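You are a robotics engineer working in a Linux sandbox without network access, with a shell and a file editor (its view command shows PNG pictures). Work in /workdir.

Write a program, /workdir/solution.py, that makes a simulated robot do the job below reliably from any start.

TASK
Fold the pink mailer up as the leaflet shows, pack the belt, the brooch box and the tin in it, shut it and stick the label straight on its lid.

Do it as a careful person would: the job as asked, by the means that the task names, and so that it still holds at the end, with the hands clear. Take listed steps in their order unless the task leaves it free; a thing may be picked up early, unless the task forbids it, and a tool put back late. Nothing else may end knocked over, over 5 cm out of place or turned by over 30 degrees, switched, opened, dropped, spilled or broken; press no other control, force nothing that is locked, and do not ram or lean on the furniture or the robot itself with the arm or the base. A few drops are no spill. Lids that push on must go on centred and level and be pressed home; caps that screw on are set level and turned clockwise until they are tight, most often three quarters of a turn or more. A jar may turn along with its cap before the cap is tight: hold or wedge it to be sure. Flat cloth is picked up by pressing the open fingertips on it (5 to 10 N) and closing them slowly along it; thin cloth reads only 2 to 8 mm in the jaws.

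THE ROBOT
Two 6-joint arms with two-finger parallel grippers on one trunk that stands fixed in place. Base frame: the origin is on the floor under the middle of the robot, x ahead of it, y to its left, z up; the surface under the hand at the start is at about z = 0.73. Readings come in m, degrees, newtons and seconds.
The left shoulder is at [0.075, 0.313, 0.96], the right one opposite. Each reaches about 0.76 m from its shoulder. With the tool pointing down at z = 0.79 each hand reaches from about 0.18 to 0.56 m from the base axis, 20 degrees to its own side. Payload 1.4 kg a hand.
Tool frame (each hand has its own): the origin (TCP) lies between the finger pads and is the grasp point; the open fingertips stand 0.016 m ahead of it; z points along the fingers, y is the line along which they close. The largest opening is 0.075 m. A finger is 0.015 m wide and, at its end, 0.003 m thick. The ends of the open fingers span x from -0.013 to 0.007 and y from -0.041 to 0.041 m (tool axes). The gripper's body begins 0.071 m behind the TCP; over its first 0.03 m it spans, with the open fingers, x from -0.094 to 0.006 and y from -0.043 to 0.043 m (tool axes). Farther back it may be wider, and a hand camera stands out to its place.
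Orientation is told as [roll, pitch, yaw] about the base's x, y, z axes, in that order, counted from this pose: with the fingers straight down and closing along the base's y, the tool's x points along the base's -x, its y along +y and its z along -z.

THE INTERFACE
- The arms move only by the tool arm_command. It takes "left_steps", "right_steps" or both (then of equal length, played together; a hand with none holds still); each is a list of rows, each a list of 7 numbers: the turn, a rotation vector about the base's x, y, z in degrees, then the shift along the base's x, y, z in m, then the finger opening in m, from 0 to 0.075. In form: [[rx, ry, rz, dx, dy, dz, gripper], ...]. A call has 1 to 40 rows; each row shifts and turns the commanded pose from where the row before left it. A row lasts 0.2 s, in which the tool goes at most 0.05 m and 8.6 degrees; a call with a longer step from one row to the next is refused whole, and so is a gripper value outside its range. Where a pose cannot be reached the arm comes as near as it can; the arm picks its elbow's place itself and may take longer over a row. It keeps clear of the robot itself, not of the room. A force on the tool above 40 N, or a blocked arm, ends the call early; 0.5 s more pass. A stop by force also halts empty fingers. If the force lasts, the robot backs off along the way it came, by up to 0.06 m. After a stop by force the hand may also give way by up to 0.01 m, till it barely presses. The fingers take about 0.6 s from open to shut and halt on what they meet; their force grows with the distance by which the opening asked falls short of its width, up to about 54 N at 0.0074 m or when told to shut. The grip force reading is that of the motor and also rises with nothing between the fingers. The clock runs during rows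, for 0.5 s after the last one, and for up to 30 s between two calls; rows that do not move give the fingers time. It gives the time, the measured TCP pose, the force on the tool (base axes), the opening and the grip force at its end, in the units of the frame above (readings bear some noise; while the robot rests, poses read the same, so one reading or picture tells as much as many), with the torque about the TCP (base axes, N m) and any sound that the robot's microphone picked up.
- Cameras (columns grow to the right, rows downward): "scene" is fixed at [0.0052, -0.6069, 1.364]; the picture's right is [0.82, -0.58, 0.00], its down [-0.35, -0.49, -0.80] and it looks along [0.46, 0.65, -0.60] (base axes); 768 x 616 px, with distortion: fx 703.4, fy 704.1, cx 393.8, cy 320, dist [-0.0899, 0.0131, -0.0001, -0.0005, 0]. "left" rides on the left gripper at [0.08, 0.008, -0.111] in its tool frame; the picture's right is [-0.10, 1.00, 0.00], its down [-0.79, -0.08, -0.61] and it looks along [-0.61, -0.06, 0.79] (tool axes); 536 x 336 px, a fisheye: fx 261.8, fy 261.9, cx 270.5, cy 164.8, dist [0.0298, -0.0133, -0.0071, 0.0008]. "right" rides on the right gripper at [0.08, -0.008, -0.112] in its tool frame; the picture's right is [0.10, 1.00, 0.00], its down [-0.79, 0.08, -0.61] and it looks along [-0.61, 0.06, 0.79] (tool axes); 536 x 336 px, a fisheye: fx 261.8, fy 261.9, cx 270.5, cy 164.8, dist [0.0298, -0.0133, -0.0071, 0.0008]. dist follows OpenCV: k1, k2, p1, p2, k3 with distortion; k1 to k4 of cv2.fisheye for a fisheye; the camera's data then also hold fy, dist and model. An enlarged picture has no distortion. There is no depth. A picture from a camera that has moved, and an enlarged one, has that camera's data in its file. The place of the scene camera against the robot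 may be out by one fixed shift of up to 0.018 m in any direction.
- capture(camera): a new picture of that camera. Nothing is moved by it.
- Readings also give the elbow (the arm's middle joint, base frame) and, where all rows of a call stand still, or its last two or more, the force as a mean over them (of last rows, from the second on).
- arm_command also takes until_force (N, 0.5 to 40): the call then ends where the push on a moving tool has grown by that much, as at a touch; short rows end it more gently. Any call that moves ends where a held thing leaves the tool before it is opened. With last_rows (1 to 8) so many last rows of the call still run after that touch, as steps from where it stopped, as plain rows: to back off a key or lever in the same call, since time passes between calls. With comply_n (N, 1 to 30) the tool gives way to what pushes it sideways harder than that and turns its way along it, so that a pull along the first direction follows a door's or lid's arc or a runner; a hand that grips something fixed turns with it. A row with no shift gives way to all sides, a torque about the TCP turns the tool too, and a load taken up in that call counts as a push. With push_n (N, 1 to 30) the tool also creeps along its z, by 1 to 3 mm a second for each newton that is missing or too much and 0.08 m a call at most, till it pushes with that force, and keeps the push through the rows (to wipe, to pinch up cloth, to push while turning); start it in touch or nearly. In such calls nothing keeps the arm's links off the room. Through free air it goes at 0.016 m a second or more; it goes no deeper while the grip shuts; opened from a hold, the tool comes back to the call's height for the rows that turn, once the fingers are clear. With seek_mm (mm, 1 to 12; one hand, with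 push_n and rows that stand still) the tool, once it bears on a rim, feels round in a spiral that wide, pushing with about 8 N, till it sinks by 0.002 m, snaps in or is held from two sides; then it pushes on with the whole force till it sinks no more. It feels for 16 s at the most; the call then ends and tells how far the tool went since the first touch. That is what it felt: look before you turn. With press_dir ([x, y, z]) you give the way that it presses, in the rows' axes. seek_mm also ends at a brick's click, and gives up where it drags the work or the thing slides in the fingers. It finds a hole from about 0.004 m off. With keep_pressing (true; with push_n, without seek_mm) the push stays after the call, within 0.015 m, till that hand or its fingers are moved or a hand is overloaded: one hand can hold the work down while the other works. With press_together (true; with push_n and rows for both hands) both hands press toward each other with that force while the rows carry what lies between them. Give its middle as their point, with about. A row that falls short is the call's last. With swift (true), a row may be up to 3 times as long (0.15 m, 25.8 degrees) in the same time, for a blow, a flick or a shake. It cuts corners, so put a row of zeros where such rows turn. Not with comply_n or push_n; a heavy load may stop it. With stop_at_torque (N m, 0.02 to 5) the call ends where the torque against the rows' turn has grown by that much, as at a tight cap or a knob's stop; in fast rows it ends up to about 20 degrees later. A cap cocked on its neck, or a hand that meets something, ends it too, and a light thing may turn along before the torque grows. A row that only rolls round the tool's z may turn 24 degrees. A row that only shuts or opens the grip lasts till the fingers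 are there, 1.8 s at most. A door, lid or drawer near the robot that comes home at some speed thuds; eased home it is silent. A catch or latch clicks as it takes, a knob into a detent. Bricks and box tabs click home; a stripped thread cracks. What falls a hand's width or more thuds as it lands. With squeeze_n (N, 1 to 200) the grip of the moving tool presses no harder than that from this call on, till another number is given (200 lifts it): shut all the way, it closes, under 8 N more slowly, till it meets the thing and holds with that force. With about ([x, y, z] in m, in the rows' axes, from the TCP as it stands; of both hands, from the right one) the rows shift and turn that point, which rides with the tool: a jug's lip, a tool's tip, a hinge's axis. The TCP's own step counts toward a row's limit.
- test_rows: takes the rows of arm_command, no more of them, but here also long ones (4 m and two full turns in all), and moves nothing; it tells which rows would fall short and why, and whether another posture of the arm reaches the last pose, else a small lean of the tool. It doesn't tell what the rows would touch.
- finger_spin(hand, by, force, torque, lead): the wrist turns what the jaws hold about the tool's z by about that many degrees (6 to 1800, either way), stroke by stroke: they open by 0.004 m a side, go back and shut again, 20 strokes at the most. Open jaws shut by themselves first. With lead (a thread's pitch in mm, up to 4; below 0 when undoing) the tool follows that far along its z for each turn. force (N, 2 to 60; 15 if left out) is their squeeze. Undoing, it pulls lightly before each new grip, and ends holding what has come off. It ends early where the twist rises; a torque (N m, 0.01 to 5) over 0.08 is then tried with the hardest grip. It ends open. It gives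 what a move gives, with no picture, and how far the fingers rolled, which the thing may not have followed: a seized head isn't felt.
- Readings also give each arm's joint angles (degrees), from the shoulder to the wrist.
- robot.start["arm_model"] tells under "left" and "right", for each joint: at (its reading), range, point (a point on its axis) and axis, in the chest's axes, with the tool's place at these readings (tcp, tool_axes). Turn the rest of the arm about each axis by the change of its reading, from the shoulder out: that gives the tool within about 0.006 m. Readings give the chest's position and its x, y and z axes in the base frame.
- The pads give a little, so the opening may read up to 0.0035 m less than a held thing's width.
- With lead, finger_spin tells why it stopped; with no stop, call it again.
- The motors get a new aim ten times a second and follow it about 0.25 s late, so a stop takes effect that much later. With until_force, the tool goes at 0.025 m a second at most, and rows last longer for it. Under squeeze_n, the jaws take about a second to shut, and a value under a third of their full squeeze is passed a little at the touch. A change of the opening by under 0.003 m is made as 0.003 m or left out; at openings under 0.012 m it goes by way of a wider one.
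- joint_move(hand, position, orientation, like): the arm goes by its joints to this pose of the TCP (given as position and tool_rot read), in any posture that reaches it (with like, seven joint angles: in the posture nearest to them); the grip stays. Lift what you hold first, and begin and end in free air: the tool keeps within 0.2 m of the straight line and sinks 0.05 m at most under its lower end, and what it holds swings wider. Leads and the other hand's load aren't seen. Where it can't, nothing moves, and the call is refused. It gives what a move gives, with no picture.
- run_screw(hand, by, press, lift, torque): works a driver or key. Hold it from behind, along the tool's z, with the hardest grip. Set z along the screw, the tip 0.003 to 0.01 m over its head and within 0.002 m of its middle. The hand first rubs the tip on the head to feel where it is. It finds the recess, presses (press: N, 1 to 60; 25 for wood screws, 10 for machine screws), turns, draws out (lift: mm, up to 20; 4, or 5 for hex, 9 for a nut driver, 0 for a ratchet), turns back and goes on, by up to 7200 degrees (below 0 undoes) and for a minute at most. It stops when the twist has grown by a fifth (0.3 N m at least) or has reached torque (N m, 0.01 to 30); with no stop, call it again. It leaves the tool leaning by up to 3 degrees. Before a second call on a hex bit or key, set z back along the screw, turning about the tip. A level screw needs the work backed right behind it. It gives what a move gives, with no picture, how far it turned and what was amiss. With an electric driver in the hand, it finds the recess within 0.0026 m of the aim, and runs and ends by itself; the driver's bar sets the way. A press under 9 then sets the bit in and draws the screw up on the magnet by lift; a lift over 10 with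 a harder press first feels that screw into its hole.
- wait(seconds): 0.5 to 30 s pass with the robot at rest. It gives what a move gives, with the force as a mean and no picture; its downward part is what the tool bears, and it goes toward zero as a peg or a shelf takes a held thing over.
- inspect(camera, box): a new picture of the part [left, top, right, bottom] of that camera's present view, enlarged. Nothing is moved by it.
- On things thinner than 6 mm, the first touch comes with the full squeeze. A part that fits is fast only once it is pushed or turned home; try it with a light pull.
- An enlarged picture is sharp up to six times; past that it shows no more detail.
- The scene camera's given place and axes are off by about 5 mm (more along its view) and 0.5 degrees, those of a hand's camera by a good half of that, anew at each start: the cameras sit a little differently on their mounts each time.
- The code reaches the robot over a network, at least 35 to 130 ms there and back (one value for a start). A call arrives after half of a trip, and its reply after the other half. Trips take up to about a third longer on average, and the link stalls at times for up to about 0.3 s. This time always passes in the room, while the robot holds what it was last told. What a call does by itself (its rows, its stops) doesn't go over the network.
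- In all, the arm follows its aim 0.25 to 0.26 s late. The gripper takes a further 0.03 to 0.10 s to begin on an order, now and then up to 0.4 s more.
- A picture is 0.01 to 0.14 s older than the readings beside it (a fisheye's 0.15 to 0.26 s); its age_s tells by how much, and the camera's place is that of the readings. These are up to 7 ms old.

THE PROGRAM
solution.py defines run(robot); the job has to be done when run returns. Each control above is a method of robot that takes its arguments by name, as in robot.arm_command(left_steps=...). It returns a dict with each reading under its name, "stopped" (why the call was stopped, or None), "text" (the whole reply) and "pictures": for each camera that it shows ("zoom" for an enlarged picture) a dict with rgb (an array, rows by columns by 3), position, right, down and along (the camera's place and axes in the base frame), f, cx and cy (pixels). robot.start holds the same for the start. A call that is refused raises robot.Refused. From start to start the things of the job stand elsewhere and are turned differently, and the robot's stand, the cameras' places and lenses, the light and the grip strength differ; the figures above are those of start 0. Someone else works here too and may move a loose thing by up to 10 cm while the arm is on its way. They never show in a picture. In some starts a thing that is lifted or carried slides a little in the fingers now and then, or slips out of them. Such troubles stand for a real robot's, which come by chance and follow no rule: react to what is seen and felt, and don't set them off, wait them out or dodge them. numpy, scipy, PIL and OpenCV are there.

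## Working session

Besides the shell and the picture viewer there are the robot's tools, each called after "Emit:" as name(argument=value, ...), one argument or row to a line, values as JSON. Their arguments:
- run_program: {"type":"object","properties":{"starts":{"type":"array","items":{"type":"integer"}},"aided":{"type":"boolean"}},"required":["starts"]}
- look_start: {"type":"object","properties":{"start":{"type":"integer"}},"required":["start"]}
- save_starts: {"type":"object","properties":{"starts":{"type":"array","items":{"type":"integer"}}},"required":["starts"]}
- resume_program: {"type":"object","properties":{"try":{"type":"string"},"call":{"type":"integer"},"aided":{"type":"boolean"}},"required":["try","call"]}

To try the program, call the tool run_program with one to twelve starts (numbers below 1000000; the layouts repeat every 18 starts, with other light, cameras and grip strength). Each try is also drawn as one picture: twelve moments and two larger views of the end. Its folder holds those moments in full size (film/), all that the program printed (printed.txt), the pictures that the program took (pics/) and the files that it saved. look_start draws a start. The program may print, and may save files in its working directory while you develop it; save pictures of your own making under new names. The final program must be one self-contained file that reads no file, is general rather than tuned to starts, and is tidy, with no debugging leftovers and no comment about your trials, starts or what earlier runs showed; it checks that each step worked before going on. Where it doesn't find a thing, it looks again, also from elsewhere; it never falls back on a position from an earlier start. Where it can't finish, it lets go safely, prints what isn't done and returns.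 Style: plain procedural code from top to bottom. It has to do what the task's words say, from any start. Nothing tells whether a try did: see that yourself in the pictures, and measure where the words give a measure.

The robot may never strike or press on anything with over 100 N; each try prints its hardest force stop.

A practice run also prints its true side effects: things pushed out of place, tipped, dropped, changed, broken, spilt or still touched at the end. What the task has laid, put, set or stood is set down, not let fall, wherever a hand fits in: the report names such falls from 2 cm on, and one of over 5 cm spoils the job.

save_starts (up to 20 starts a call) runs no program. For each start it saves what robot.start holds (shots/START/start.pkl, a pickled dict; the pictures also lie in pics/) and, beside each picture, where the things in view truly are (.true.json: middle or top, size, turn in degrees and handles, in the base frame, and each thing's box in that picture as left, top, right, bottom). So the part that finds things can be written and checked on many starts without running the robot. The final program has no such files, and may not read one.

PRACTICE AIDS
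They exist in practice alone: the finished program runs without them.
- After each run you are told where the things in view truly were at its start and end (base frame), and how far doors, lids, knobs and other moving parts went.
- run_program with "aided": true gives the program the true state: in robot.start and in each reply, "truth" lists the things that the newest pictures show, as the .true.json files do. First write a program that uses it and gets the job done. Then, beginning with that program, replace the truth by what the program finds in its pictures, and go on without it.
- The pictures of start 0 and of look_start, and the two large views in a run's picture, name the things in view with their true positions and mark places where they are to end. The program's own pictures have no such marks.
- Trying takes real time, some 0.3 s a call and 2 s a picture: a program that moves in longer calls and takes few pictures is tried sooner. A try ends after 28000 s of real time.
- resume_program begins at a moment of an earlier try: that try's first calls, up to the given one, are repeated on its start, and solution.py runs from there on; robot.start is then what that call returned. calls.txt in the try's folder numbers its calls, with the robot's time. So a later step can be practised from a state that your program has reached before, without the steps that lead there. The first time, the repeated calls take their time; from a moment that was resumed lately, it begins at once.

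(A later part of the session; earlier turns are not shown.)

```bash
cd /workdir && ls && wc -l src/*.py dev/*.py && cat build.sh
```

```text
build.sh
dev
devwrap.py
dry.py
exp.py
exp2.py
exp3.py
lib0.py
mont.py
old
pics
r.sh
res.sh
runs
shots
solution.py
src
start0
tmp
vis0.py
   155 src/10_geometry.py
   195 src/20_motion.py
   347 src/30_model.py
   254 src/40_vision.py
    45 src/45_look.py
   140 src/47_things.py
    89 src/50_start.py
   184 src/60_moves.py
   146 src/70_place.py
   318 src/75_fold.py
   313 src/80_pack.py
    88 src/99_run.py
    11 dev/brief.py
    17 dev/cal.py
    24 dev/cal2.py
    45 dev/devlib.py
    64 dev/dry.py
     6 dev/ed.py
    41 dev/explain.py
    11 dev/fr.py
     7 dev/grip.py
    19 dev/guardfit.py
    22 dev/guardfit2.py
    13 dev/lag.py
    21 dev/lay.py
    11 dev/layouts.py
    17 dev/ld.py
     5 dev/lib.py
    17 dev/rect.py
    10 dev/rep.py
    35 dev/s_back.py
    27 dev/s_blade.py
    21 dev/s_pry.py
    31 dev/stiff.py
    32 dev/t_ba.py
    14 dev/t_search.py
     9 dev/tips.py
    13 dev/trk.py
    14 dev/vlib.py
    17 dev/vw.py
  2848 total
#!/bin/bash
# build.sh [run call]   (STOP=n: stop before step n; EXP="files" are appended)
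cd /workdir
if [ -n "$1" ]; then R="('$(ls -d /workdir/runs/$1*|head -1)',$2)"; else R=None; fi
(cat src/*.py dev/devlib.py $EXP; echo; echo "RESUME=$R; STOP=${STOP-99}"; cat devwrap.py) > solution.py
```

```bash
cd /workdir && cat src/10_geometry.py src/20_motion.py
```

```text
"""Fold a roll-end mailer, pack three things in it, shut it and label it.

Lengths are in millimetres and angles in degrees, except where the robot is spoken to.
The mailer's own frame has its origin on the table under the middle of its base,
X to the right, Y toward the lid and Z up.
"""
import re

import cv2
import numpy as np
from scipy.optimize import least_squares
from scipy.spatial import ConvexHull
from scipy.spatial.transform import Rotation

HANDS = ("left", "right")
X_AXIS, Y_AXIS, UP = np.eye(3)
STATE = {}


class Failed(Exception):
    """A step did not work and cannot be mended."""


# ---------------------------------------------------------------- small geometry

def sin(a):
    return np.sin(np.radians(a))


def cos(a):
    return np.cos(np.radians(a))


def vec(*v):
    return np.array(v, float)


def unit(v):
    v = np.asarray(v, float)
    return v / np.linalg.norm(v, axis=-1, keepdims=True)


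def dot(a, b):
    return (a * b).sum(-1, keepdims=True)


def cross(a, b):
    return a[..., [1, 2, 0]] * b[..., [2, 0, 1]] - a[..., [2, 0, 1]] * b[..., [1, 2, 0]]


def angle_of(x, y):
    return np.degrees(np.arctan2(y, x))


def skew(v):
    return vec([0, -v[2], v[1]], [v[2], 0, -v[0]], [-v[1], v[0], 0])


def turn(rotvec):
    """Rotation matrix of a rotation vector."""
    angle = np.linalg.norm(rotvec)
    if angle < 1e-9:
        return np.eye(3)
    k = skew(np.asarray(rotvec, float) / angle)
    return np.eye(3) + sin(angle) * k + (1 - cos(angle)) * k @ k


def rotvec(R):
    return np.degrees(Rotation.from_matrix(R).as_rotvec())


def axes(z, x):
    """Tool axes with the fingers along z and the camera's side as near to x as can be."""
    z = unit(z)
    x = unit(x - z * dot(z, x))
    return np.stack([x, cross(z, x), z], -1)


def wrap(angle, period=360):
    return (angle + period / 2) % period - period / 2


# ---------------------------------------------------------------- the arms' kinematics
# A pose is that of the middle of the fingertips, which stand TIP ahead of the robot's TCP.
# These functions take one pose or an array of them.

TIP = 16.0
SIDE = {"left": -1, "right": 1}
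SHOULDER = {"left": vec(60, 300, 960), "right": vec(60, -300, 960)}
UPPER_ARM, FOREARM, WRIST, HAND, ROLL_OFFSET, ELBOW_BEND = 264.0, 252.3, 74.0, 182.1, 44.5, 13.75
JOINT_LOW = vec(-148, -88, ELBOW_BEND, -88, 2, -118)
JOINT_HIGH = vec(173, 118, 175, 88, 178, 118)
STIFFNESS = vec(80, 80, 80, 10, 10, 10) * np.pi / 180      # N m a degree
TOOL_DOWN = np.diag([-1.0, 1.0, -1.0])


def forward(hand, q):
    """Fingertip position, tool axes, joint axes and joint points at the joint angles q."""
    s = SIDE[hand]
    q = np.split(q, 6, -1)
    out = cos(s * q[0]) * (1, 0, 0) + sin(s * q[0]) * (0, 1, 0)
    across = cross(UP, out)
    a1 = 90 - q[1]
    a2 = a1 - q[2] + ELBOW_BEND
    a3 = a2 - q[3] - ELBOW_BEND
    shoulder = SHOULDER[hand] + 20 * out
    elbow = shoulder + UPPER_ARM * (cos(a1) * out + sin(a1) * UP)
    wrist = elbow + FOREARM * (cos(a2) * out + sin(a2) * UP)
    link = cos(a3) * out + sin(a3) * UP
    centre = wrist + WRIST * link
    k = cross(link, across)
    z = cos(s * (90 - q[4])) * link + sin(s * (90 - q[4])) * across
    x = -cos(s * q[5]) * k - sin(s * q[5]) * cross(z, k)
    return (centre + HAND * z + ROLL_OFFSET * x, np.stack([x, cross(z, x), z], -1),
            np.stack([s * UP + 0 * z, across, across, across, -s * k, s * z], -2),
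            np.stack([SHOULDER[hand] + 0 * z, shoulder, elbow, wrist, centre, centre], -2))


def inverse(hand, p, R):
    """Joint angles for a pose, and how far they keep from their limits (below 0: out of reach)."""
    s = SIDE[hand]
    x, z = R[..., 0], R[..., 2]
    centre = p - HAND * z - ROLL_OFFSET * x - SHOULDER[hand]
    out = unit(centre * (1, 1, 0))
    across = cross(UP, out)
    link = unit(z - across * dot(z, across))
    wrist = centre - WRIST * link
    r, h = dot(wrist, out) - 20, wrist[..., 2:]
    span = np.hypot(r, h)
    bend = np.arccos(np.clip((UPPER_ARM ** 2 + span ** 2 - FOREARM ** 2) / (2 * UPPER_ARM * span), -1, 1))
    a1 = angle_of(r, h) + np.degrees(bend)
    a2 = angle_of(r - UPPER_ARM * cos(a1), h - UPPER_ARM * sin(a1))
    a3 = angle_of(dot(link, out), link[..., 2:])
    k = cross(link, across)
    q = np.concatenate([s * angle_of(out[..., :1], out[..., 1:2]), 90 - a1, a1 - a2 + ELBOW_BEND,
                        wrap(a2 - a3 - ELBOW_BEND), 90 - s * angle_of(dot(z, link), dot(z, across)),
                        s * angle_of(-dot(x, k), -dot(x, cross(z, k)))], -1)
    return q, np.concatenate([q - JOINT_LOW, JOINT_HIGH - q, UPPER_ARM + FOREARM - span], -1).min(-1)


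def jacobian(hand, q, point=None):
    """Shift (mm) and turn (degrees) of a point on the tool for a degree of each joint."""
    p, _, joint_axes, points = forward(hand, q)
    levers = (p if point is None else point)[..., None, :] - points
    return np.concatenate([np.radians(cross(joint_axes, levers)), joint_axes], -1).swapaxes(-1, -2)


def gravity_torque(hand, q):
    """Rough torque (N m) that the arm's own weight puts on each joint."""
    _, R, joint_axes, points = forward(hand, q)
    centres = (points + np.roll(points, -1, -2)) / 2
    centres[..., 5, :] = points[..., 5, :] + R @ vec(10, 0, 70)
    borne = np.triu(np.ones((6, 6))) * 9.81 * vec(0, 1.2, 1.0, 0.45, 0.35, 0.7)
    levers = borne @ centres - borne.sum(1)[:, None] * points
    return dot(cross(levers, -UP), joint_axes)[..., 0] / 1000


# ---------------------------------------------------------------- moving the arms
# Paths are planned for the true fingertips. The commands differ from them by the calibrated
# errors of the joints, by what the soft joints need to push with a given force, and by their friction.

ARM = {}
# Rows: the joints' offsets, their sag for each N m, and the shift and turn of the camera on its mount.
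USUAL_ERRORS = np.array([[0] * 6, [0, 0.06, 0.07, 0.45, 0.4, 0], [0] * 6], float)
ERROR_SPREAD = np.array([[2] * 6, [0, 0.03, 0.05, 0.2, 0.2, 0], [3, 3, 3, 0.3, 0.3, 0.3]])
FLEX = vec(0.06, 0.06, 0.07, 0.45, 0.4, 0.4)             # degrees a N m by which the links give, unseen by the motors
FRICTION = vec(0.2, 0.45, 0.4, 0.35, 0.25, 0.25)       # degrees by which a joint trails its command
MOST_LAG = vec(7.5, 7.5, 7.5, 11, 11, 11)                # degrees by which a command may lead a joint


def start_arms(robot):
    STATE.update({"robot": robot, "reply": robot.start, "heard": "", "at work on": ()})
    for hand in HANDS:
        ARM[hand] = dict(zip(("offset", "sag", "mount"), USUAL_ERRORS), way_out=[])
        (p, R), (eye, camera_axes) = read_pose(hand), given_pose(robot.start["pictures"][hand])
        ARM[hand]["camera"] = (R.T @ (eye - p), R.T @ camera_axes)
        restart_arm(hand, 1000 * robot.start[hand + "_finger_gap"])


def pose(p, R, gap=0.0, force=(0, 0, 0), finger=0):
    """A waypoint. With finger +1 or -1, p is the end of that finger's pad instead of the middle."""
    return dict(p=np.asarray(p, float) - finger * gap / 2 * R[..., 1], R=R, gap=float(gap),
                force=np.asarray(force, float), torque=np.zeros(3), finger=finger)


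def contact(way):
    return way["p"] + np.asarray(way["finger"] * way["gap"] / 2)[..., None] * way["R"][..., 1]


def read_pose(hand):
    reply = STATE["reply"]
    R = Rotation.from_euler("xyz", reply[hand + "_tool_rot"], degrees=True).as_matrix() @ TOOL_DOWN
    return 1000 * vec(*reply[hand + "_position"]) + TIP * R[:, 2], R


def given_pose(picture):
    """The place and axes of a camera as its picture tells them."""
    u, _, v = np.linalg.svd(np.array([picture["right"], picture["down"], picture["along"]]).T)
    return 1000 * np.array(picture["position"]), u @ v


def read_joints(hand):
    return inverse(hand, *read_pose(hand))[0]


def joint_error(hand, q, load=0.0):
    """By how much the joints truly stand off their readings, while they push with these torques."""
    return ARM[hand]["offset"] + ARM[hand]["sag"] * gravity_torque(hand, q) - FLEX * load


def true_pose(hand):
    q = read_joints(hand)
    return forward(hand, q + joint_error(hand, q, ARM[hand]["load"]))[:2]


def read_gap(hand):
    return 1000 * STATE["reply"][hand + "_finger_gap"]


def restart_arm(hand, gap):
    """Take the pose that the arm reads as the one it is commanded to, as after a stop."""
    ARM[hand].update(command=read_pose(hand), q=read_joints(hand), drift=np.zeros(6), trim=np.zeros(6), load=0.0)
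    ARM[hand]["aim"] = pose(*true_pose(hand), min(gap, 75))


def between(a, b, t):
    w = {k: a[k] + t * (b[k] - a[k]) for k in ("p", "gap", "force", "torque", "finger")}
    return {**b, **w, "R": turn(t * rotvec(b["R"] @ a["R"].T)) @ a["R"]}


def push_torque(hand, q, way):
    """The joints' torques for a waypoint's force; less if the arm would lag so far as to count as blocked."""
    wrench = np.concatenate([np.degrees(way["force"]) / 1000, way["torque"]], -1)
    torque = (wrench[..., None] * jacobian(hand, q, contact(way))).sum(-2)
    return torque / np.maximum(1, np.abs(torque / STIFFNESS / MOST_LAG).max(-1, keepdims=True))


def as_commanded(hand, way):
    """The pose that the robot is told for a waypoint, which is the one that its own guard looks at."""
    q = inverse(hand, way["p"], way["R"])[0]
    torque = push_torque(hand, q, way)
    p, R = forward(hand, q - joint_error(hand, q, torque) + torque / STIFFNESS)[:2]
    return {**way, "p": p, "R": R}


def row_to(hand, way):
    """The row of arm_command that takes a hand to a waypoint close by."""
    arm = ARM[hand]
    q, margin = inverse(hand, way["p"], way["R"])
    if margin < 0:
        raise Failed(f"a place is out of the {hand} arm's reach")
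    torque = push_torque(hand, q, way)
    q = q - joint_error(hand, q, torque)
    arm["drift"] = np.clip(arm["drift"] + (q - arm["q"]) / 0.25, -1, 1)
    arm["trim"] = arm["trim"] * np.exp(-np.abs(q - arm["q"]) / 3)
    p, R = forward(hand, q + torque / STIFFNESS + FRICTION * arm["drift"] + arm["trim"])[:2]
    p0, R0 = arm["command"]
    shift = (p - TIP * R[:, 2]) - (p0 - TIP * R0[:, 2])
    arm.update(command=(p, R), aim=way, q=q, load=torque)
    return [*rotvec(R @ R0.T), *(shift / 1000), float(np.clip(way.get("shut", way["gap"]), 0, 75)) / 1000]


def play(ways, **options):
    """Play as many waypoints, a row each, as fit in one call. Gives how many were passed, and any reason to stop."""
    before = {hand: dict(ARM[hand]) for hand in ways[0]}
    steps, numbers = {hand + "_steps": [] for hand in before}, []
    try:
        for number, way in enumerate(ways):
            if len(numbers) > 35:
                break
            rows = [row_to(hand, way[hand]) for hand in before]
            count = int(max(max(np.linalg.norm(r[:3]) / 8.4, np.linalg.norm(r[3:6]) / 0.048) for r in rows)) + 1
            numbers += [number] * count
            for step, r in zip(steps.values(), rows):
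                step += [[float(v) / count for v in r[:6]] + [r[6]]] * count
        verdict = STATE["robot"].test_rows(**steps)["text"]
        if "fall short" in verdict:
            raise Failed("the arms cannot make a move: " + verdict)
    except Failed:
        ARM.update(before)
        raise
    STATE["reply"] = STATE["robot"].arm_command(**steps, **options)
    STATE["heard"] += STATE["reply"].get("heard") or ""
    stop = STATE["reply"]["stopped"]
    row = re.search(r"row (\d+)", stop or "")
    return numbers[int(row[1]) - 1] if row else numbers[-1] + 1, stop


def spaced(paths, speed, spin, push):
    """The hands' waypoints for each row, at so many mm, degrees and newtons a row."""
    paths = {hand: [ARM[hand]["aim"]] + (path if isinstance(path, list) else [path]) for hand, path in paths.items()}
    longest = max(map(len, paths.values()))
    paths = {hand: path + path[-1:] * (longest - len(path)) for hand, path in paths.items()}
    ways = []
    for i in range(1, longest):
        count = max(max(np.linalg.norm(path[i]["p"] - path[i - 1]["p"]) / speed,
                        np.linalg.norm(rotvec(path[i]["R"] @ path[i - 1]["R"].T)) / spin,
                        np.linalg.norm(path[i]["force"] - path[i - 1]["force"]) / push,
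                        abs(path[i]["gap"] - path[i - 1]["gap"]) / 25) for path in paths.values())
        count = max(1, int(np.ceil(count - 1e-6)))
        ways += [{hand: between(path[i - 1], path[i], (k + 1) / count) for hand, path in paths.items()}
                 for k in range(count)]
    return ways


def move(paths, speed=20.0, spin=6.0, push=4.0, rest=1, patience=2, **options):
    """Lead one hand or both through waypoints. A stop slackens both arms; they go on gently, so many times."""
    ways = spaced(paths, speed, spin, push)
    ways += ways[-1:] * rest
    while ways:
        passed, stop = play(ways, **options)
        ways = ways[passed:]
        if stop:
            note("STOP", stop[:70])  #dev
            aims = {hand: ARM[hand]["aim"] for hand in HANDS}
            for hand, aim in aims.items():
                restart_arm(hand, aim["gap"])
                ARM[hand]["aim"]["shut"] = aim.get("shut", aim["gap"])
            patience -= 1
            if patience < 0:
                raise Failed("an arm was stopped: " + stop)
            ways = [{**aims, **way} for way in ways]
            ways = spaced(ways[0] if ways else aims, 3, 2, 1.5) + ways[1:]


def jump(hand, way):
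    """Go by the joints to a pose in free air; this also tells the robot the exact command."""
    q = inverse(hand, way["p"], way["R"])[0]
    q = q - joint_error(hand, q)
    p, R = forward(hand, q)[:2]
    STATE["reply"] = STATE["robot"].joint_move(
        hand=hand, position=[float(v) for v in (p - TIP * R[:, 2]) / 1000],
        orientation=[float(v) for v in Rotation.from_matrix(R @ TOOL_DOWN).as_euler("xyz", degrees=True)],
        like=[float(v) for v in np.insert(q, 2, 0)])
    ARM[hand].update(command=(p, R), aim=dict(way, gap=ARM[hand]["aim"]["gap"]), q=q, drift=np.zeros(6), trim=np.zeros(6))


def settle(hand, tolerance=1.0):
    """In free air, nudge the joints until the fingertips are where they are meant to be."""
    for _ in range(4):
        arm = ARM[hand]
        lag = arm["q"] - read_joints(hand)
        slope = jacobian(hand, arm["q"])[:3]
        if np.linalg.norm(slope @ lag) < tolerance:
            break
        large = np.linalg.norm(slope * lag, axis=0) > tolerance / 2
        arm["trim"] = arm["trim"] + np.where(large & (lag * arm["drift"] > 0), lag, 0)
        arm["drift"] = np.where(large, np.sign(lag), arm["drift"])
        move({hand: arm["aim"]}, rest=0)
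    note("settle", hand, _, jacobian(hand, arm["q"])[:3] @ (arm["q"] - read_joints(hand)))  #dev
```

```bash
cd /workdir && cat src/30_model.py
```

```text
# ---------------------------------------------------------------- the mailer as hinged panels

CARD = 3.0
TABLE = 730.0
MAILER = dict(place=vec(380, -60, TABLE), yaw=-90.0, folds={})


def circle(x, y, radius, first, last, count):
    return [(x + radius * cos(a), y + radius * sin(a)) for a in np.linspace(first, last, count)]


def mirror(points, sx=1, sy=1):
    """Mirrored points, still anticlockwise."""
    return [(sx * x, sy * y) for x, y in points][::sx * sy]


def edge_samples(lines, step=4):
    """Points (x, y, dx, dy) about a step apart along the lines."""
    samples = []
    for line in lines:
        for a, b in zip(np.array(line[:-1], float), np.array(line[1:], float)):
            count = max(1, round(np.linalg.norm(b - a) / step))
            samples += [[*(a + (b - a) * (i + 0.5) / count), *unit(b - a)] for i in range(count)]
    return np.array(samples).reshape(-1, 4)


def blank_panels():
    """Each panel's parent, crease, outline and cut edges on the flat blank."""
    panels = {}

    def add(name, parent, crease, outline, cuts):
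        panels[name] = dict(parent=parent, crease=vec(*crease, 0), outline=np.array(outline, float),
                            out=np.sign(vec(*crease, 0)), cuts=edge_samples(cuts), hull=ConvexHull(outline).equations)

    slot = [(79.3, 16.8), (79.3, 39.5), (84.3, 39.5), (84.3, 16.8), (79.3, 16.8)]
    rim = [(-85, -114.7), *circle(0, -114.7, 11, 180, 0, 7), (85, -114.7)]
    tuck = [(72.5, 218.5), *circle(52, 253, 20.5, 0, 90, 5)]
    tuck += mirror(tuck, -1)
    ear = [(85, 57), (130.5, 57), (134.3, 61.5), (134.3, 96.8), (109.5, 111.2), (85, 112.4)]
    wing = [(77.5, 117.5), (85, 118.7), (96.7, 124.4), (109.5, 135.4), (120.3, 148.7), (128.6, 162), (128.6, 194),
            (77.5, 212.4)]
    outer = [(88, -55.3), (149.5, -55.3), (149.5, 55.3), (88, 55.3)]
    inner = [(156.5, -51), (214.5, -48.2), (214.5, 48.2), (156.5, 51)]
    add("base", None, (0, 0), [(-88, -54), (88, -54), (88, 54), (-88, 54)],
        [mirror(slot, sx, sy) for sx in (1, -1) for sy in (1, -1)])
    add("front wall", "base", (0, -54), [(-85, -54), *rim, (85, -54)], [rim])
    add("back wall", "base", (0, 54), [(85, 54), (85, 115), (-85, 115), (-85, 54)], [])
    add("lid", "back wall", (0, 115), [(77.5, 115), (77.5, 218.5), (-77.5, 218.5), (-77.5, 115)], [])
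    add("tuck", "lid", (0, 218.5), tuck, [tuck])
    for side, s in SIDE.items():
        add(side + " front ear", "front wall", (85 * s, 0), mirror(ear, s, -1), [mirror(ear, s, -1)])
        add(side + " back ear", "back wall", (85 * s, 0), mirror(ear, s), [mirror(ear, s)])
        add(side + " lid wing", "lid", (77.5 * s, 0), mirror(wing, s), [mirror(wing, s)])
        add(side + " outer wall", "base", (88 * s, 0), mirror(outer, s),
            [mirror([(95, -55.3), outer[1]], s, sy) for sy in (1, -1)])
        add(side + " wall top", side + " outer wall", (149.5 * s, 0),
            mirror([(149.5, -51), inner[0], inner[3], (149.5, 51)], s), [])
        add(side + " inner wall", side + " wall top", (156.5 * s, 0), mirror(inner, s),
            [mirror(inner[:2] + [(214.5, -39)], s, sy) for sy in (1, -1)] + [mirror([(214.5, -16), (214.5, 16)], s)])
    return panels


PANELS = blank_panels()


def panel_frames(mailer):
    """For each panel (R, t): a point of the flat blank's middle plane lies at R @ point + t."""
    frames = {"base": (turn(mailer["yaw"] * UP), mailer["place"] + CARD / 2 * UP)}
    for name, panel in PANELS.items():
        if panel["parent"]:
            R0, t0 = frames[panel["parent"]]
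            R = turn(cross(panel["out"], UP) * mailer["folds"].get(name, 0))
            frames[name] = (R0 @ R, t0 + R0 @ (panel["crease"] - R @ panel["crease"]))
    return frames


def within(outline, points):
    a, b = outline, np.roll(outline, -1, 0)
    x, y = points[:, :1], points[:, 1:2]
    crossing = x < (b[:, 0] - a[:, 0]) * (y - a[:, 1]) / (b[:, 1] - a[:, 1] + 1e-9) + a[:, 0]
    return (((a[:, 1] > y) != (b[:, 1] > y)) & crossing).sum(1) % 2 == 1


def first_hit(frames, eye, points):
    """Where the rays from the eye first meet card: 1 at the points themselves, infinite if nowhere."""
    nearest = np.full(len(points), np.inf)
    for name, (R, t) in frames.items():
        e, q = (eye - t) @ R, (points - t) @ R
        along = (np.sign(e[2]) * CARD / 2 - e[2]) / (q[:, 2] - e[2] + 1e-9)
        met = (along > 0) & within(PANELS[name]["outline"], e + along[:, None] * (q - e))
        nearest = np.where(met, np.minimum(along, nearest), nearest)
    return nearest


def on_mailer(*point):
    return MAILER["place"] + along_mailer(*point)


def along_mailer(*direction):
    return turn(MAILER["yaw"] * UP) @ vec(*direction)


def in_mailer(point):
    return (point - MAILER["place"]) @ turn(MAILER["yaw"] * UP)


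def fold(name):
    return MAILER["folds"].get(name, 0.0)


def folded(changes=(), without=()):
    """The panels' frames as they are, or as they would be with some folds changed."""
    frames = panel_frames({**MAILER, "folds": {**MAILER["folds"], **dict(changes)}})
    return {name: frame for name, frame in frames.items() if name not in without}


def on_panel(name, x, y):
    """Where a point of the flat blank now is, in the mailer's frame."""
    R, t = folded()[name]
    return in_mailer(R @ vec(x, y, 0) + t)


def panel_axes(name, changes=()):
    """Where the flat blank's X, Y and Z now point on a panel, in the mailer's frame."""
    return (turn(-MAILER["yaw"] * UP) @ folded(changes)[name][0]).T


# ---------------------------------------------------------------- room for the hands

def gripper_balls():
    """Rows (x, y, z, radius, finger) that roughly fill the shut gripper, from its fingertips."""
    balls = []
    for z, half in ((-3, 1.6), (-10, 2.3), (-19, 3.4), (-30, 5), (-42, 7.5), (-55, 10.5), (-70, 13.5)):
        far = np.interp(-z, (0, 51, 71), (-6, -55, -94))
        for x in np.linspace(6 - half, far + half, 2 + int((6 - far) / 18)):
            balls += [(x, s * half, z, half, s) for s in (1, -1)]
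    balls += [(x, y, -102, 17, 0) for x in (-9, -33, -56, -79) for y in (-27, 0, 27)]
    balls += [(-ROLL_OFFSET, 0, z, 36, 0) for z in (-130, -155, -182)]
    balls += [(x, 0, -140, 12, 0) for x in (5, 30, 55)] + [(84, 0, -135, 24, 0)]
    return np.array(balls)


GRIPPER = gripper_balls()
# Balls along the arm, as mixtures of the shoulder, the elbow, the wrist and the wrist's centre.
LINK_BALLS = np.array([(0, 0, 0.5, 0.5), *((0, t, 1 - t, 0) for t in np.linspace(0, 1, 6)), (0.2, 0.8, 0, 0), (0.4, 0.6, 0, 0)])
RADII = np.r_[GRIPPER[:, 3], 42, [46] * len(LINK_BALLS)]
# The room that each ball should keep from the card, which the fingertips are meant to touch.
CARD_ROOM = np.r_[np.minimum(-0.22 * GRIPPER[:, 2] - 3, 18), [18] * (1 + len(LINK_BALLS))]
# Boxes are (middle, axes, half size).
BODY = [(vec(0, 0, 829), np.eye(3), vec(155, 480, 21)), *((vec(60, y, 900), np.eye(3), vec(55, 55, 70)) for y in (300, -300))]
ROOM = {}


def arm_balls(hand, way):
    """Middles of the balls round the gripper, the wrist and the arm."""
    local = GRIPPER[:, :3] + np.multiply.outer(way["gap"], GRIPPER[:, 4:] * (0, 0.5, 0))
    _, _, joint_axes, joints = forward(hand, inverse(hand, way["p"], way["R"])[0])
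    motor = joints[..., 4:5, :] - 64 * SIDE[hand] * joint_axes[..., 4:5, :]
    links = LINK_BALLS @ joints[..., 1:5, :]
    return np.concatenate([way["p"][..., None, :] + local @ way["R"].swapaxes(-1, -2), motor, links], -2)


def box_gaps(points, boxes):
    return np.min([np.linalg.norm(np.maximum(np.abs((points - middle) @ R) - half, 0), axis=-1)
                   for middle, R, half in boxes], 0)


def hand_gaps(balls, others):
    squares = dot(balls, balls) + dot(others, others)[:, 0] - 2 * balls @ others.T
    return (np.sqrt(np.abs(squares)) - RADII).min(-1) - RADII


def card_gaps(balls, frames):
    least = balls[..., 2] - MAILER["place"][2]
    for name, (R, t) in frames.items():
        hull, local = PANELS[name]["hull"], (balls - t) @ R
        aside = np.maximum((local[..., :2] @ hull[:, :2].T + hull[:, 2]).max(-1), 0)
        least = np.minimum(least, np.hypot(aside, local[..., 2]) - CARD / 2)
    return least - RADII


def other(hand):
    return HANDS[1 - HANDS.index(hand)]


def room_gaps(hand, way, beside):
    """For each ball, how far it keeps from the robot, the things about and the other hand's poses beside it."""
    order = as_commanded(hand, way)
    balls, told = arm_balls(hand, way), arm_balls(hand, order)
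    gaps = [box_gaps(balls, BODY) - RADII, box_gaps(told, BODY) - RADII]
    for name, box in ROOM.items():
        gaps.append(box_gaps(balls, [box]) - RADII + (20 - CARD_ROOM) * (name in STATE["at work on"]))
    for theirs in beside:
        gaps += [hand_gaps(balls, arm_balls(other(hand), theirs)) - 6,
                 hand_gaps(told, arm_balls(other(hand), as_commanded(other(hand), theirs)))]
    return np.min(gaps, 0)


def crowding(hand, way, shapes, beside=None):
    """How short of room a pose is, or each of an array of them; infinite if it cannot be taken."""
    order = as_commanded(hand, way)
    joints = np.minimum(inverse(hand, way["p"], way["R"])[1], inverse(hand, order["p"], order["R"])[1])
    short = 20 - room_gaps(hand, way, [ARM[other(hand)]["aim"]] if beside is None else beside)
    balls = arm_balls(hand, way)
    for frames in shapes:
        short = np.maximum(short, CARD_ROOM - card_gaps(balls, frames))
    short = np.maximum(np.concatenate([short, 24 - 2 * joints[..., None]], -1), 0)
    return np.where(short.max(-1) < 18, short.max(-1) ** 2 + 0.2 * (short ** 2).sum(-1), np.inf)


def stacked(ways):
    """Waypoints, or waypoints of arrays, as one waypoint of arrays."""
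    return {key: np.array([way[key] for way in ways]) for key in ("p", "R", "gap", "force", "torque", "finger")}


def least_crowded(hand, paths, shapes=None, beside=None):
    """(cost, path) of the first of several paths with enough room, or else of the one with the most."""
    best = (np.inf, None)
    for path in paths:
        cost = crowding(hand, stacked(path), [folded()] if shapes is None else shapes, beside).max()
        if cost < best[0]:
            best = (cost, path)
        if cost < 40:
            break
    return best


def roomiest(hand, paths, shapes=None, beside=None):
    cost, path = least_crowded(hand, paths, shapes, beside)
    note("room", hand, cost)  #dev
    if path is None:
        raise Failed(f"there is no room for the {hand} hand to work")
    return path


def home(hand, gap=75.0):
    return pose(vec(250, -380 * SIDE[hand], 940), TOOL_DOWN, gap)


def clearance(hand, way, bulk=0.0):
    """How far an arm keeps from everything, with a thing of some bulk at its fingertips."""
    gaps = np.minimum(card_gaps(arm_balls(hand, way), folded()), room_gaps(hand, way, [ARM[other(hand)]["aim"]]))
    return (gaps - bulk * (CARD_ROOM < 0)).min(-1)


def travel(hand, goal, rest=1, bulk=0.0):
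    """Go through free air to a pose, by a detour if the straight way in the joints is not clear."""
    start = ARM[hand]["aim"]
    (first, _), (last, margin), (away, _) = (inverse(hand, w["p"], w["R"]) for w in (start, goal, home(hand)))
    if margin < 0:
        raise Failed(f"a place is out of the {hand} arm's reach")
    ends = [(w["p"], min(clearance(hand, w, bulk), 25) - 3) for w in (start, goal)]
    chance = np.random.default_rng(0)
    for attempt in range(400):
        pull = min(0.3 + attempt / 16, 1)
        leads = [inverse(hand, w["p"] + pull * (chance.uniform(0, 70) * UP - chance.uniform(0, 90) * w["R"][:, 2]), w["R"])[0]
                 for w in (start, goal)]
        vias = [q + pull * chance.uniform(0, 1) * (away - q) * (1, 1, 1, 1, 1, chance.uniform(0, 1))
                + pull * chance.normal(0, 8, 6) for q in leads]
        vias = [leads[0], *vias, leads[1]] if attempt % 2 == 0 else leads
        corners = [first] + [np.clip(q, JOINT_LOW + 3, JOINT_HIGH - 3) for q in vias if attempt] + [last]
        joints = np.vstack([np.linspace(a, b, int(np.abs((b - a) / vec(4, 4, 4, 7, 7, 8)).max()) + 2)[1:]
                            for a, b in zip(corners[:-1], corners[1:])])
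        p, R = forward(hand, joints)[:2]
        gain = 0.15 if attempt < 150 else 0.05
        needed = np.minimum(22, np.minimum(*(c + gain * np.linalg.norm(p - end, axis=1) for end, c in ends)))
        gaps = np.interp(np.linspace(0, 1, len(p) + 1)[1:], (0.4, 0.7), (start["gap"], goal["gap"]))
        if (clearance(hand, dict(pose(p, R), gap=gaps), bulk) > needed).all():
            move({hand: [dict(goal, p=a, R=b, gap=c) for a, b, c in zip(p, R, gaps)]}, speed=45, spin=8.3, rest=rest, patience=0)
            return
    raise Failed(f"there is no free way for the {hand} arm")


# ---------------------------------------------------------------- how to hold the hand along a stroke

def all_stances():
    """Tool axes in the mailer's frame, about 15 degrees apart, from straight down to nearly level."""
    stances = []
    for tilt, step in ((0, 360), (12, 45), (23, 30), (34, 15), (45, 15), (56, 15), (66, 15)):
        for heading in range(0, 360, step):
            lean = turn(tilt * cross(vec(cos(heading), sin(heading), 0), UP))
            stances += [lean @ turn(spin * UP) @ TOOL_DOWN for spin in range(0, 360, 15)]
    return np.array(stances)


STANCES = all_stances()
CAMERA_SIDE, JAW_LINE, POINTING = STANCES.transpose(2, 0, 1)


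def knot(point, push=(0, 0, 0), folds=(), force=(0, 0, 0), gap=0.0, finger=0, only=True, panel=None):
    """A place, in the mailer's frame, where a fingertip touches a panel while it pushes one way."""
    return dict(point=vec(*point), push=vec(*push), shapes=[folded(f) for f in (folds if isinstance(folds, list) else [folds])],
                force=vec(*force), gap=gap, finger=finger, only=np.broadcast_to(only, len(STANCES)), panel=panel)


def overlap(hand, k, way):
    """How far the fingers would reach through the panel that their tip is to push."""
    (R, t), hull = k["shapes"][0][k["panel"]], PANELS[k["panel"]]["hull"]
    local = (arm_balls(hand, way) - t) @ R
    aside = (local[..., :2] @ hull[:, :2].T + hull[:, 2]).max(-1)
    depth = np.sign(along_mailer(*k["push"]) @ R[:, 2]) * local[..., 2] + CARD / 2
    return np.maximum(np.minimum(depth, 3 - aside) + RADII, 0)[..., np.flatnonzero(GRIPPER[:, 4])].max(-1)


def knot_pose(k, stance):
    """The fingertip stands back from the card by what it measures that way."""
    back = np.abs(k["push"] @ STANCES[stance]) @ (4.5, 1.5 if k["finger"] else 3.0, 0)
    return pose(MAILER["place"] + (k["point"] - back[..., None] * k["push"]) @ turn(MAILER["yaw"] * UP).T,
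                turn(MAILER["yaw"] * UP) @ STANCES[stance], k["gap"], along_mailer(*k["force"]), k["finger"])


def knot_costs(hand, k, beside=None):
    """The stances that can be taken at a knot, how short of room they are, and their joint angles."""
    stances = np.flatnonzero(k["only"])
    way = knot_pose(k, stances)
    q, margin = inverse(hand, way["p"], way["R"])
    stances, q = stances[margin > 3], q[margin > 3]
    way = knot_pose(k, stances)
    cost = crowding(hand, way, k["shapes"], beside) + (4 * overlap(hand, k, way) ** 2 if k["panel"] else 0)
    best = np.argsort(cost)[:min(500, np.isfinite(cost).sum())]
    return stances[best], cost[best], q[best]


def plan(hand, knots, beside=None):
    """Waypoints through the knots, with the hand turned so that it has room and turns little."""
    layers = []
    for k in knots:
        stances, cost, q = knot_costs(hand, k, beside)
        before = None
        if layers and len(stances):
            last, total, last_q, _ = layers[-1]
            cosines = (STANCES[stances].reshape(-1, 9) @ STANCES[last].reshape(-1, 9).T - 1) / 2
            swing = np.degrees(np.arccos(np.clip(cosines, -1, 1)))
            steps = total + np.where((swing < 25) & (np.abs(q[:, None] - last_q).max(2) < 45), 0.1 * swing ** 2, np.inf)
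            before, cost = steps.argmin(1), cost + steps.min(1)
        if not np.isfinite(cost).any():
            note("no plan at", len(layers), k["point"], len(stances))  #dev
            raise Failed(f"there is no room for the {hand} hand to work")
        layers.append((stances, cost, q, before))
    ways, choice = [], layers[-1][1].argmin()
    note("plan", hand, layers[-1][1].min())  #dev
    for k, (stances, _, _, before) in zip(knots[::-1], layers[::-1]):
        ways.insert(0, knot_pose(k, stances[choice]))
        choice = None if before is None else before[choice]
    return ways
```

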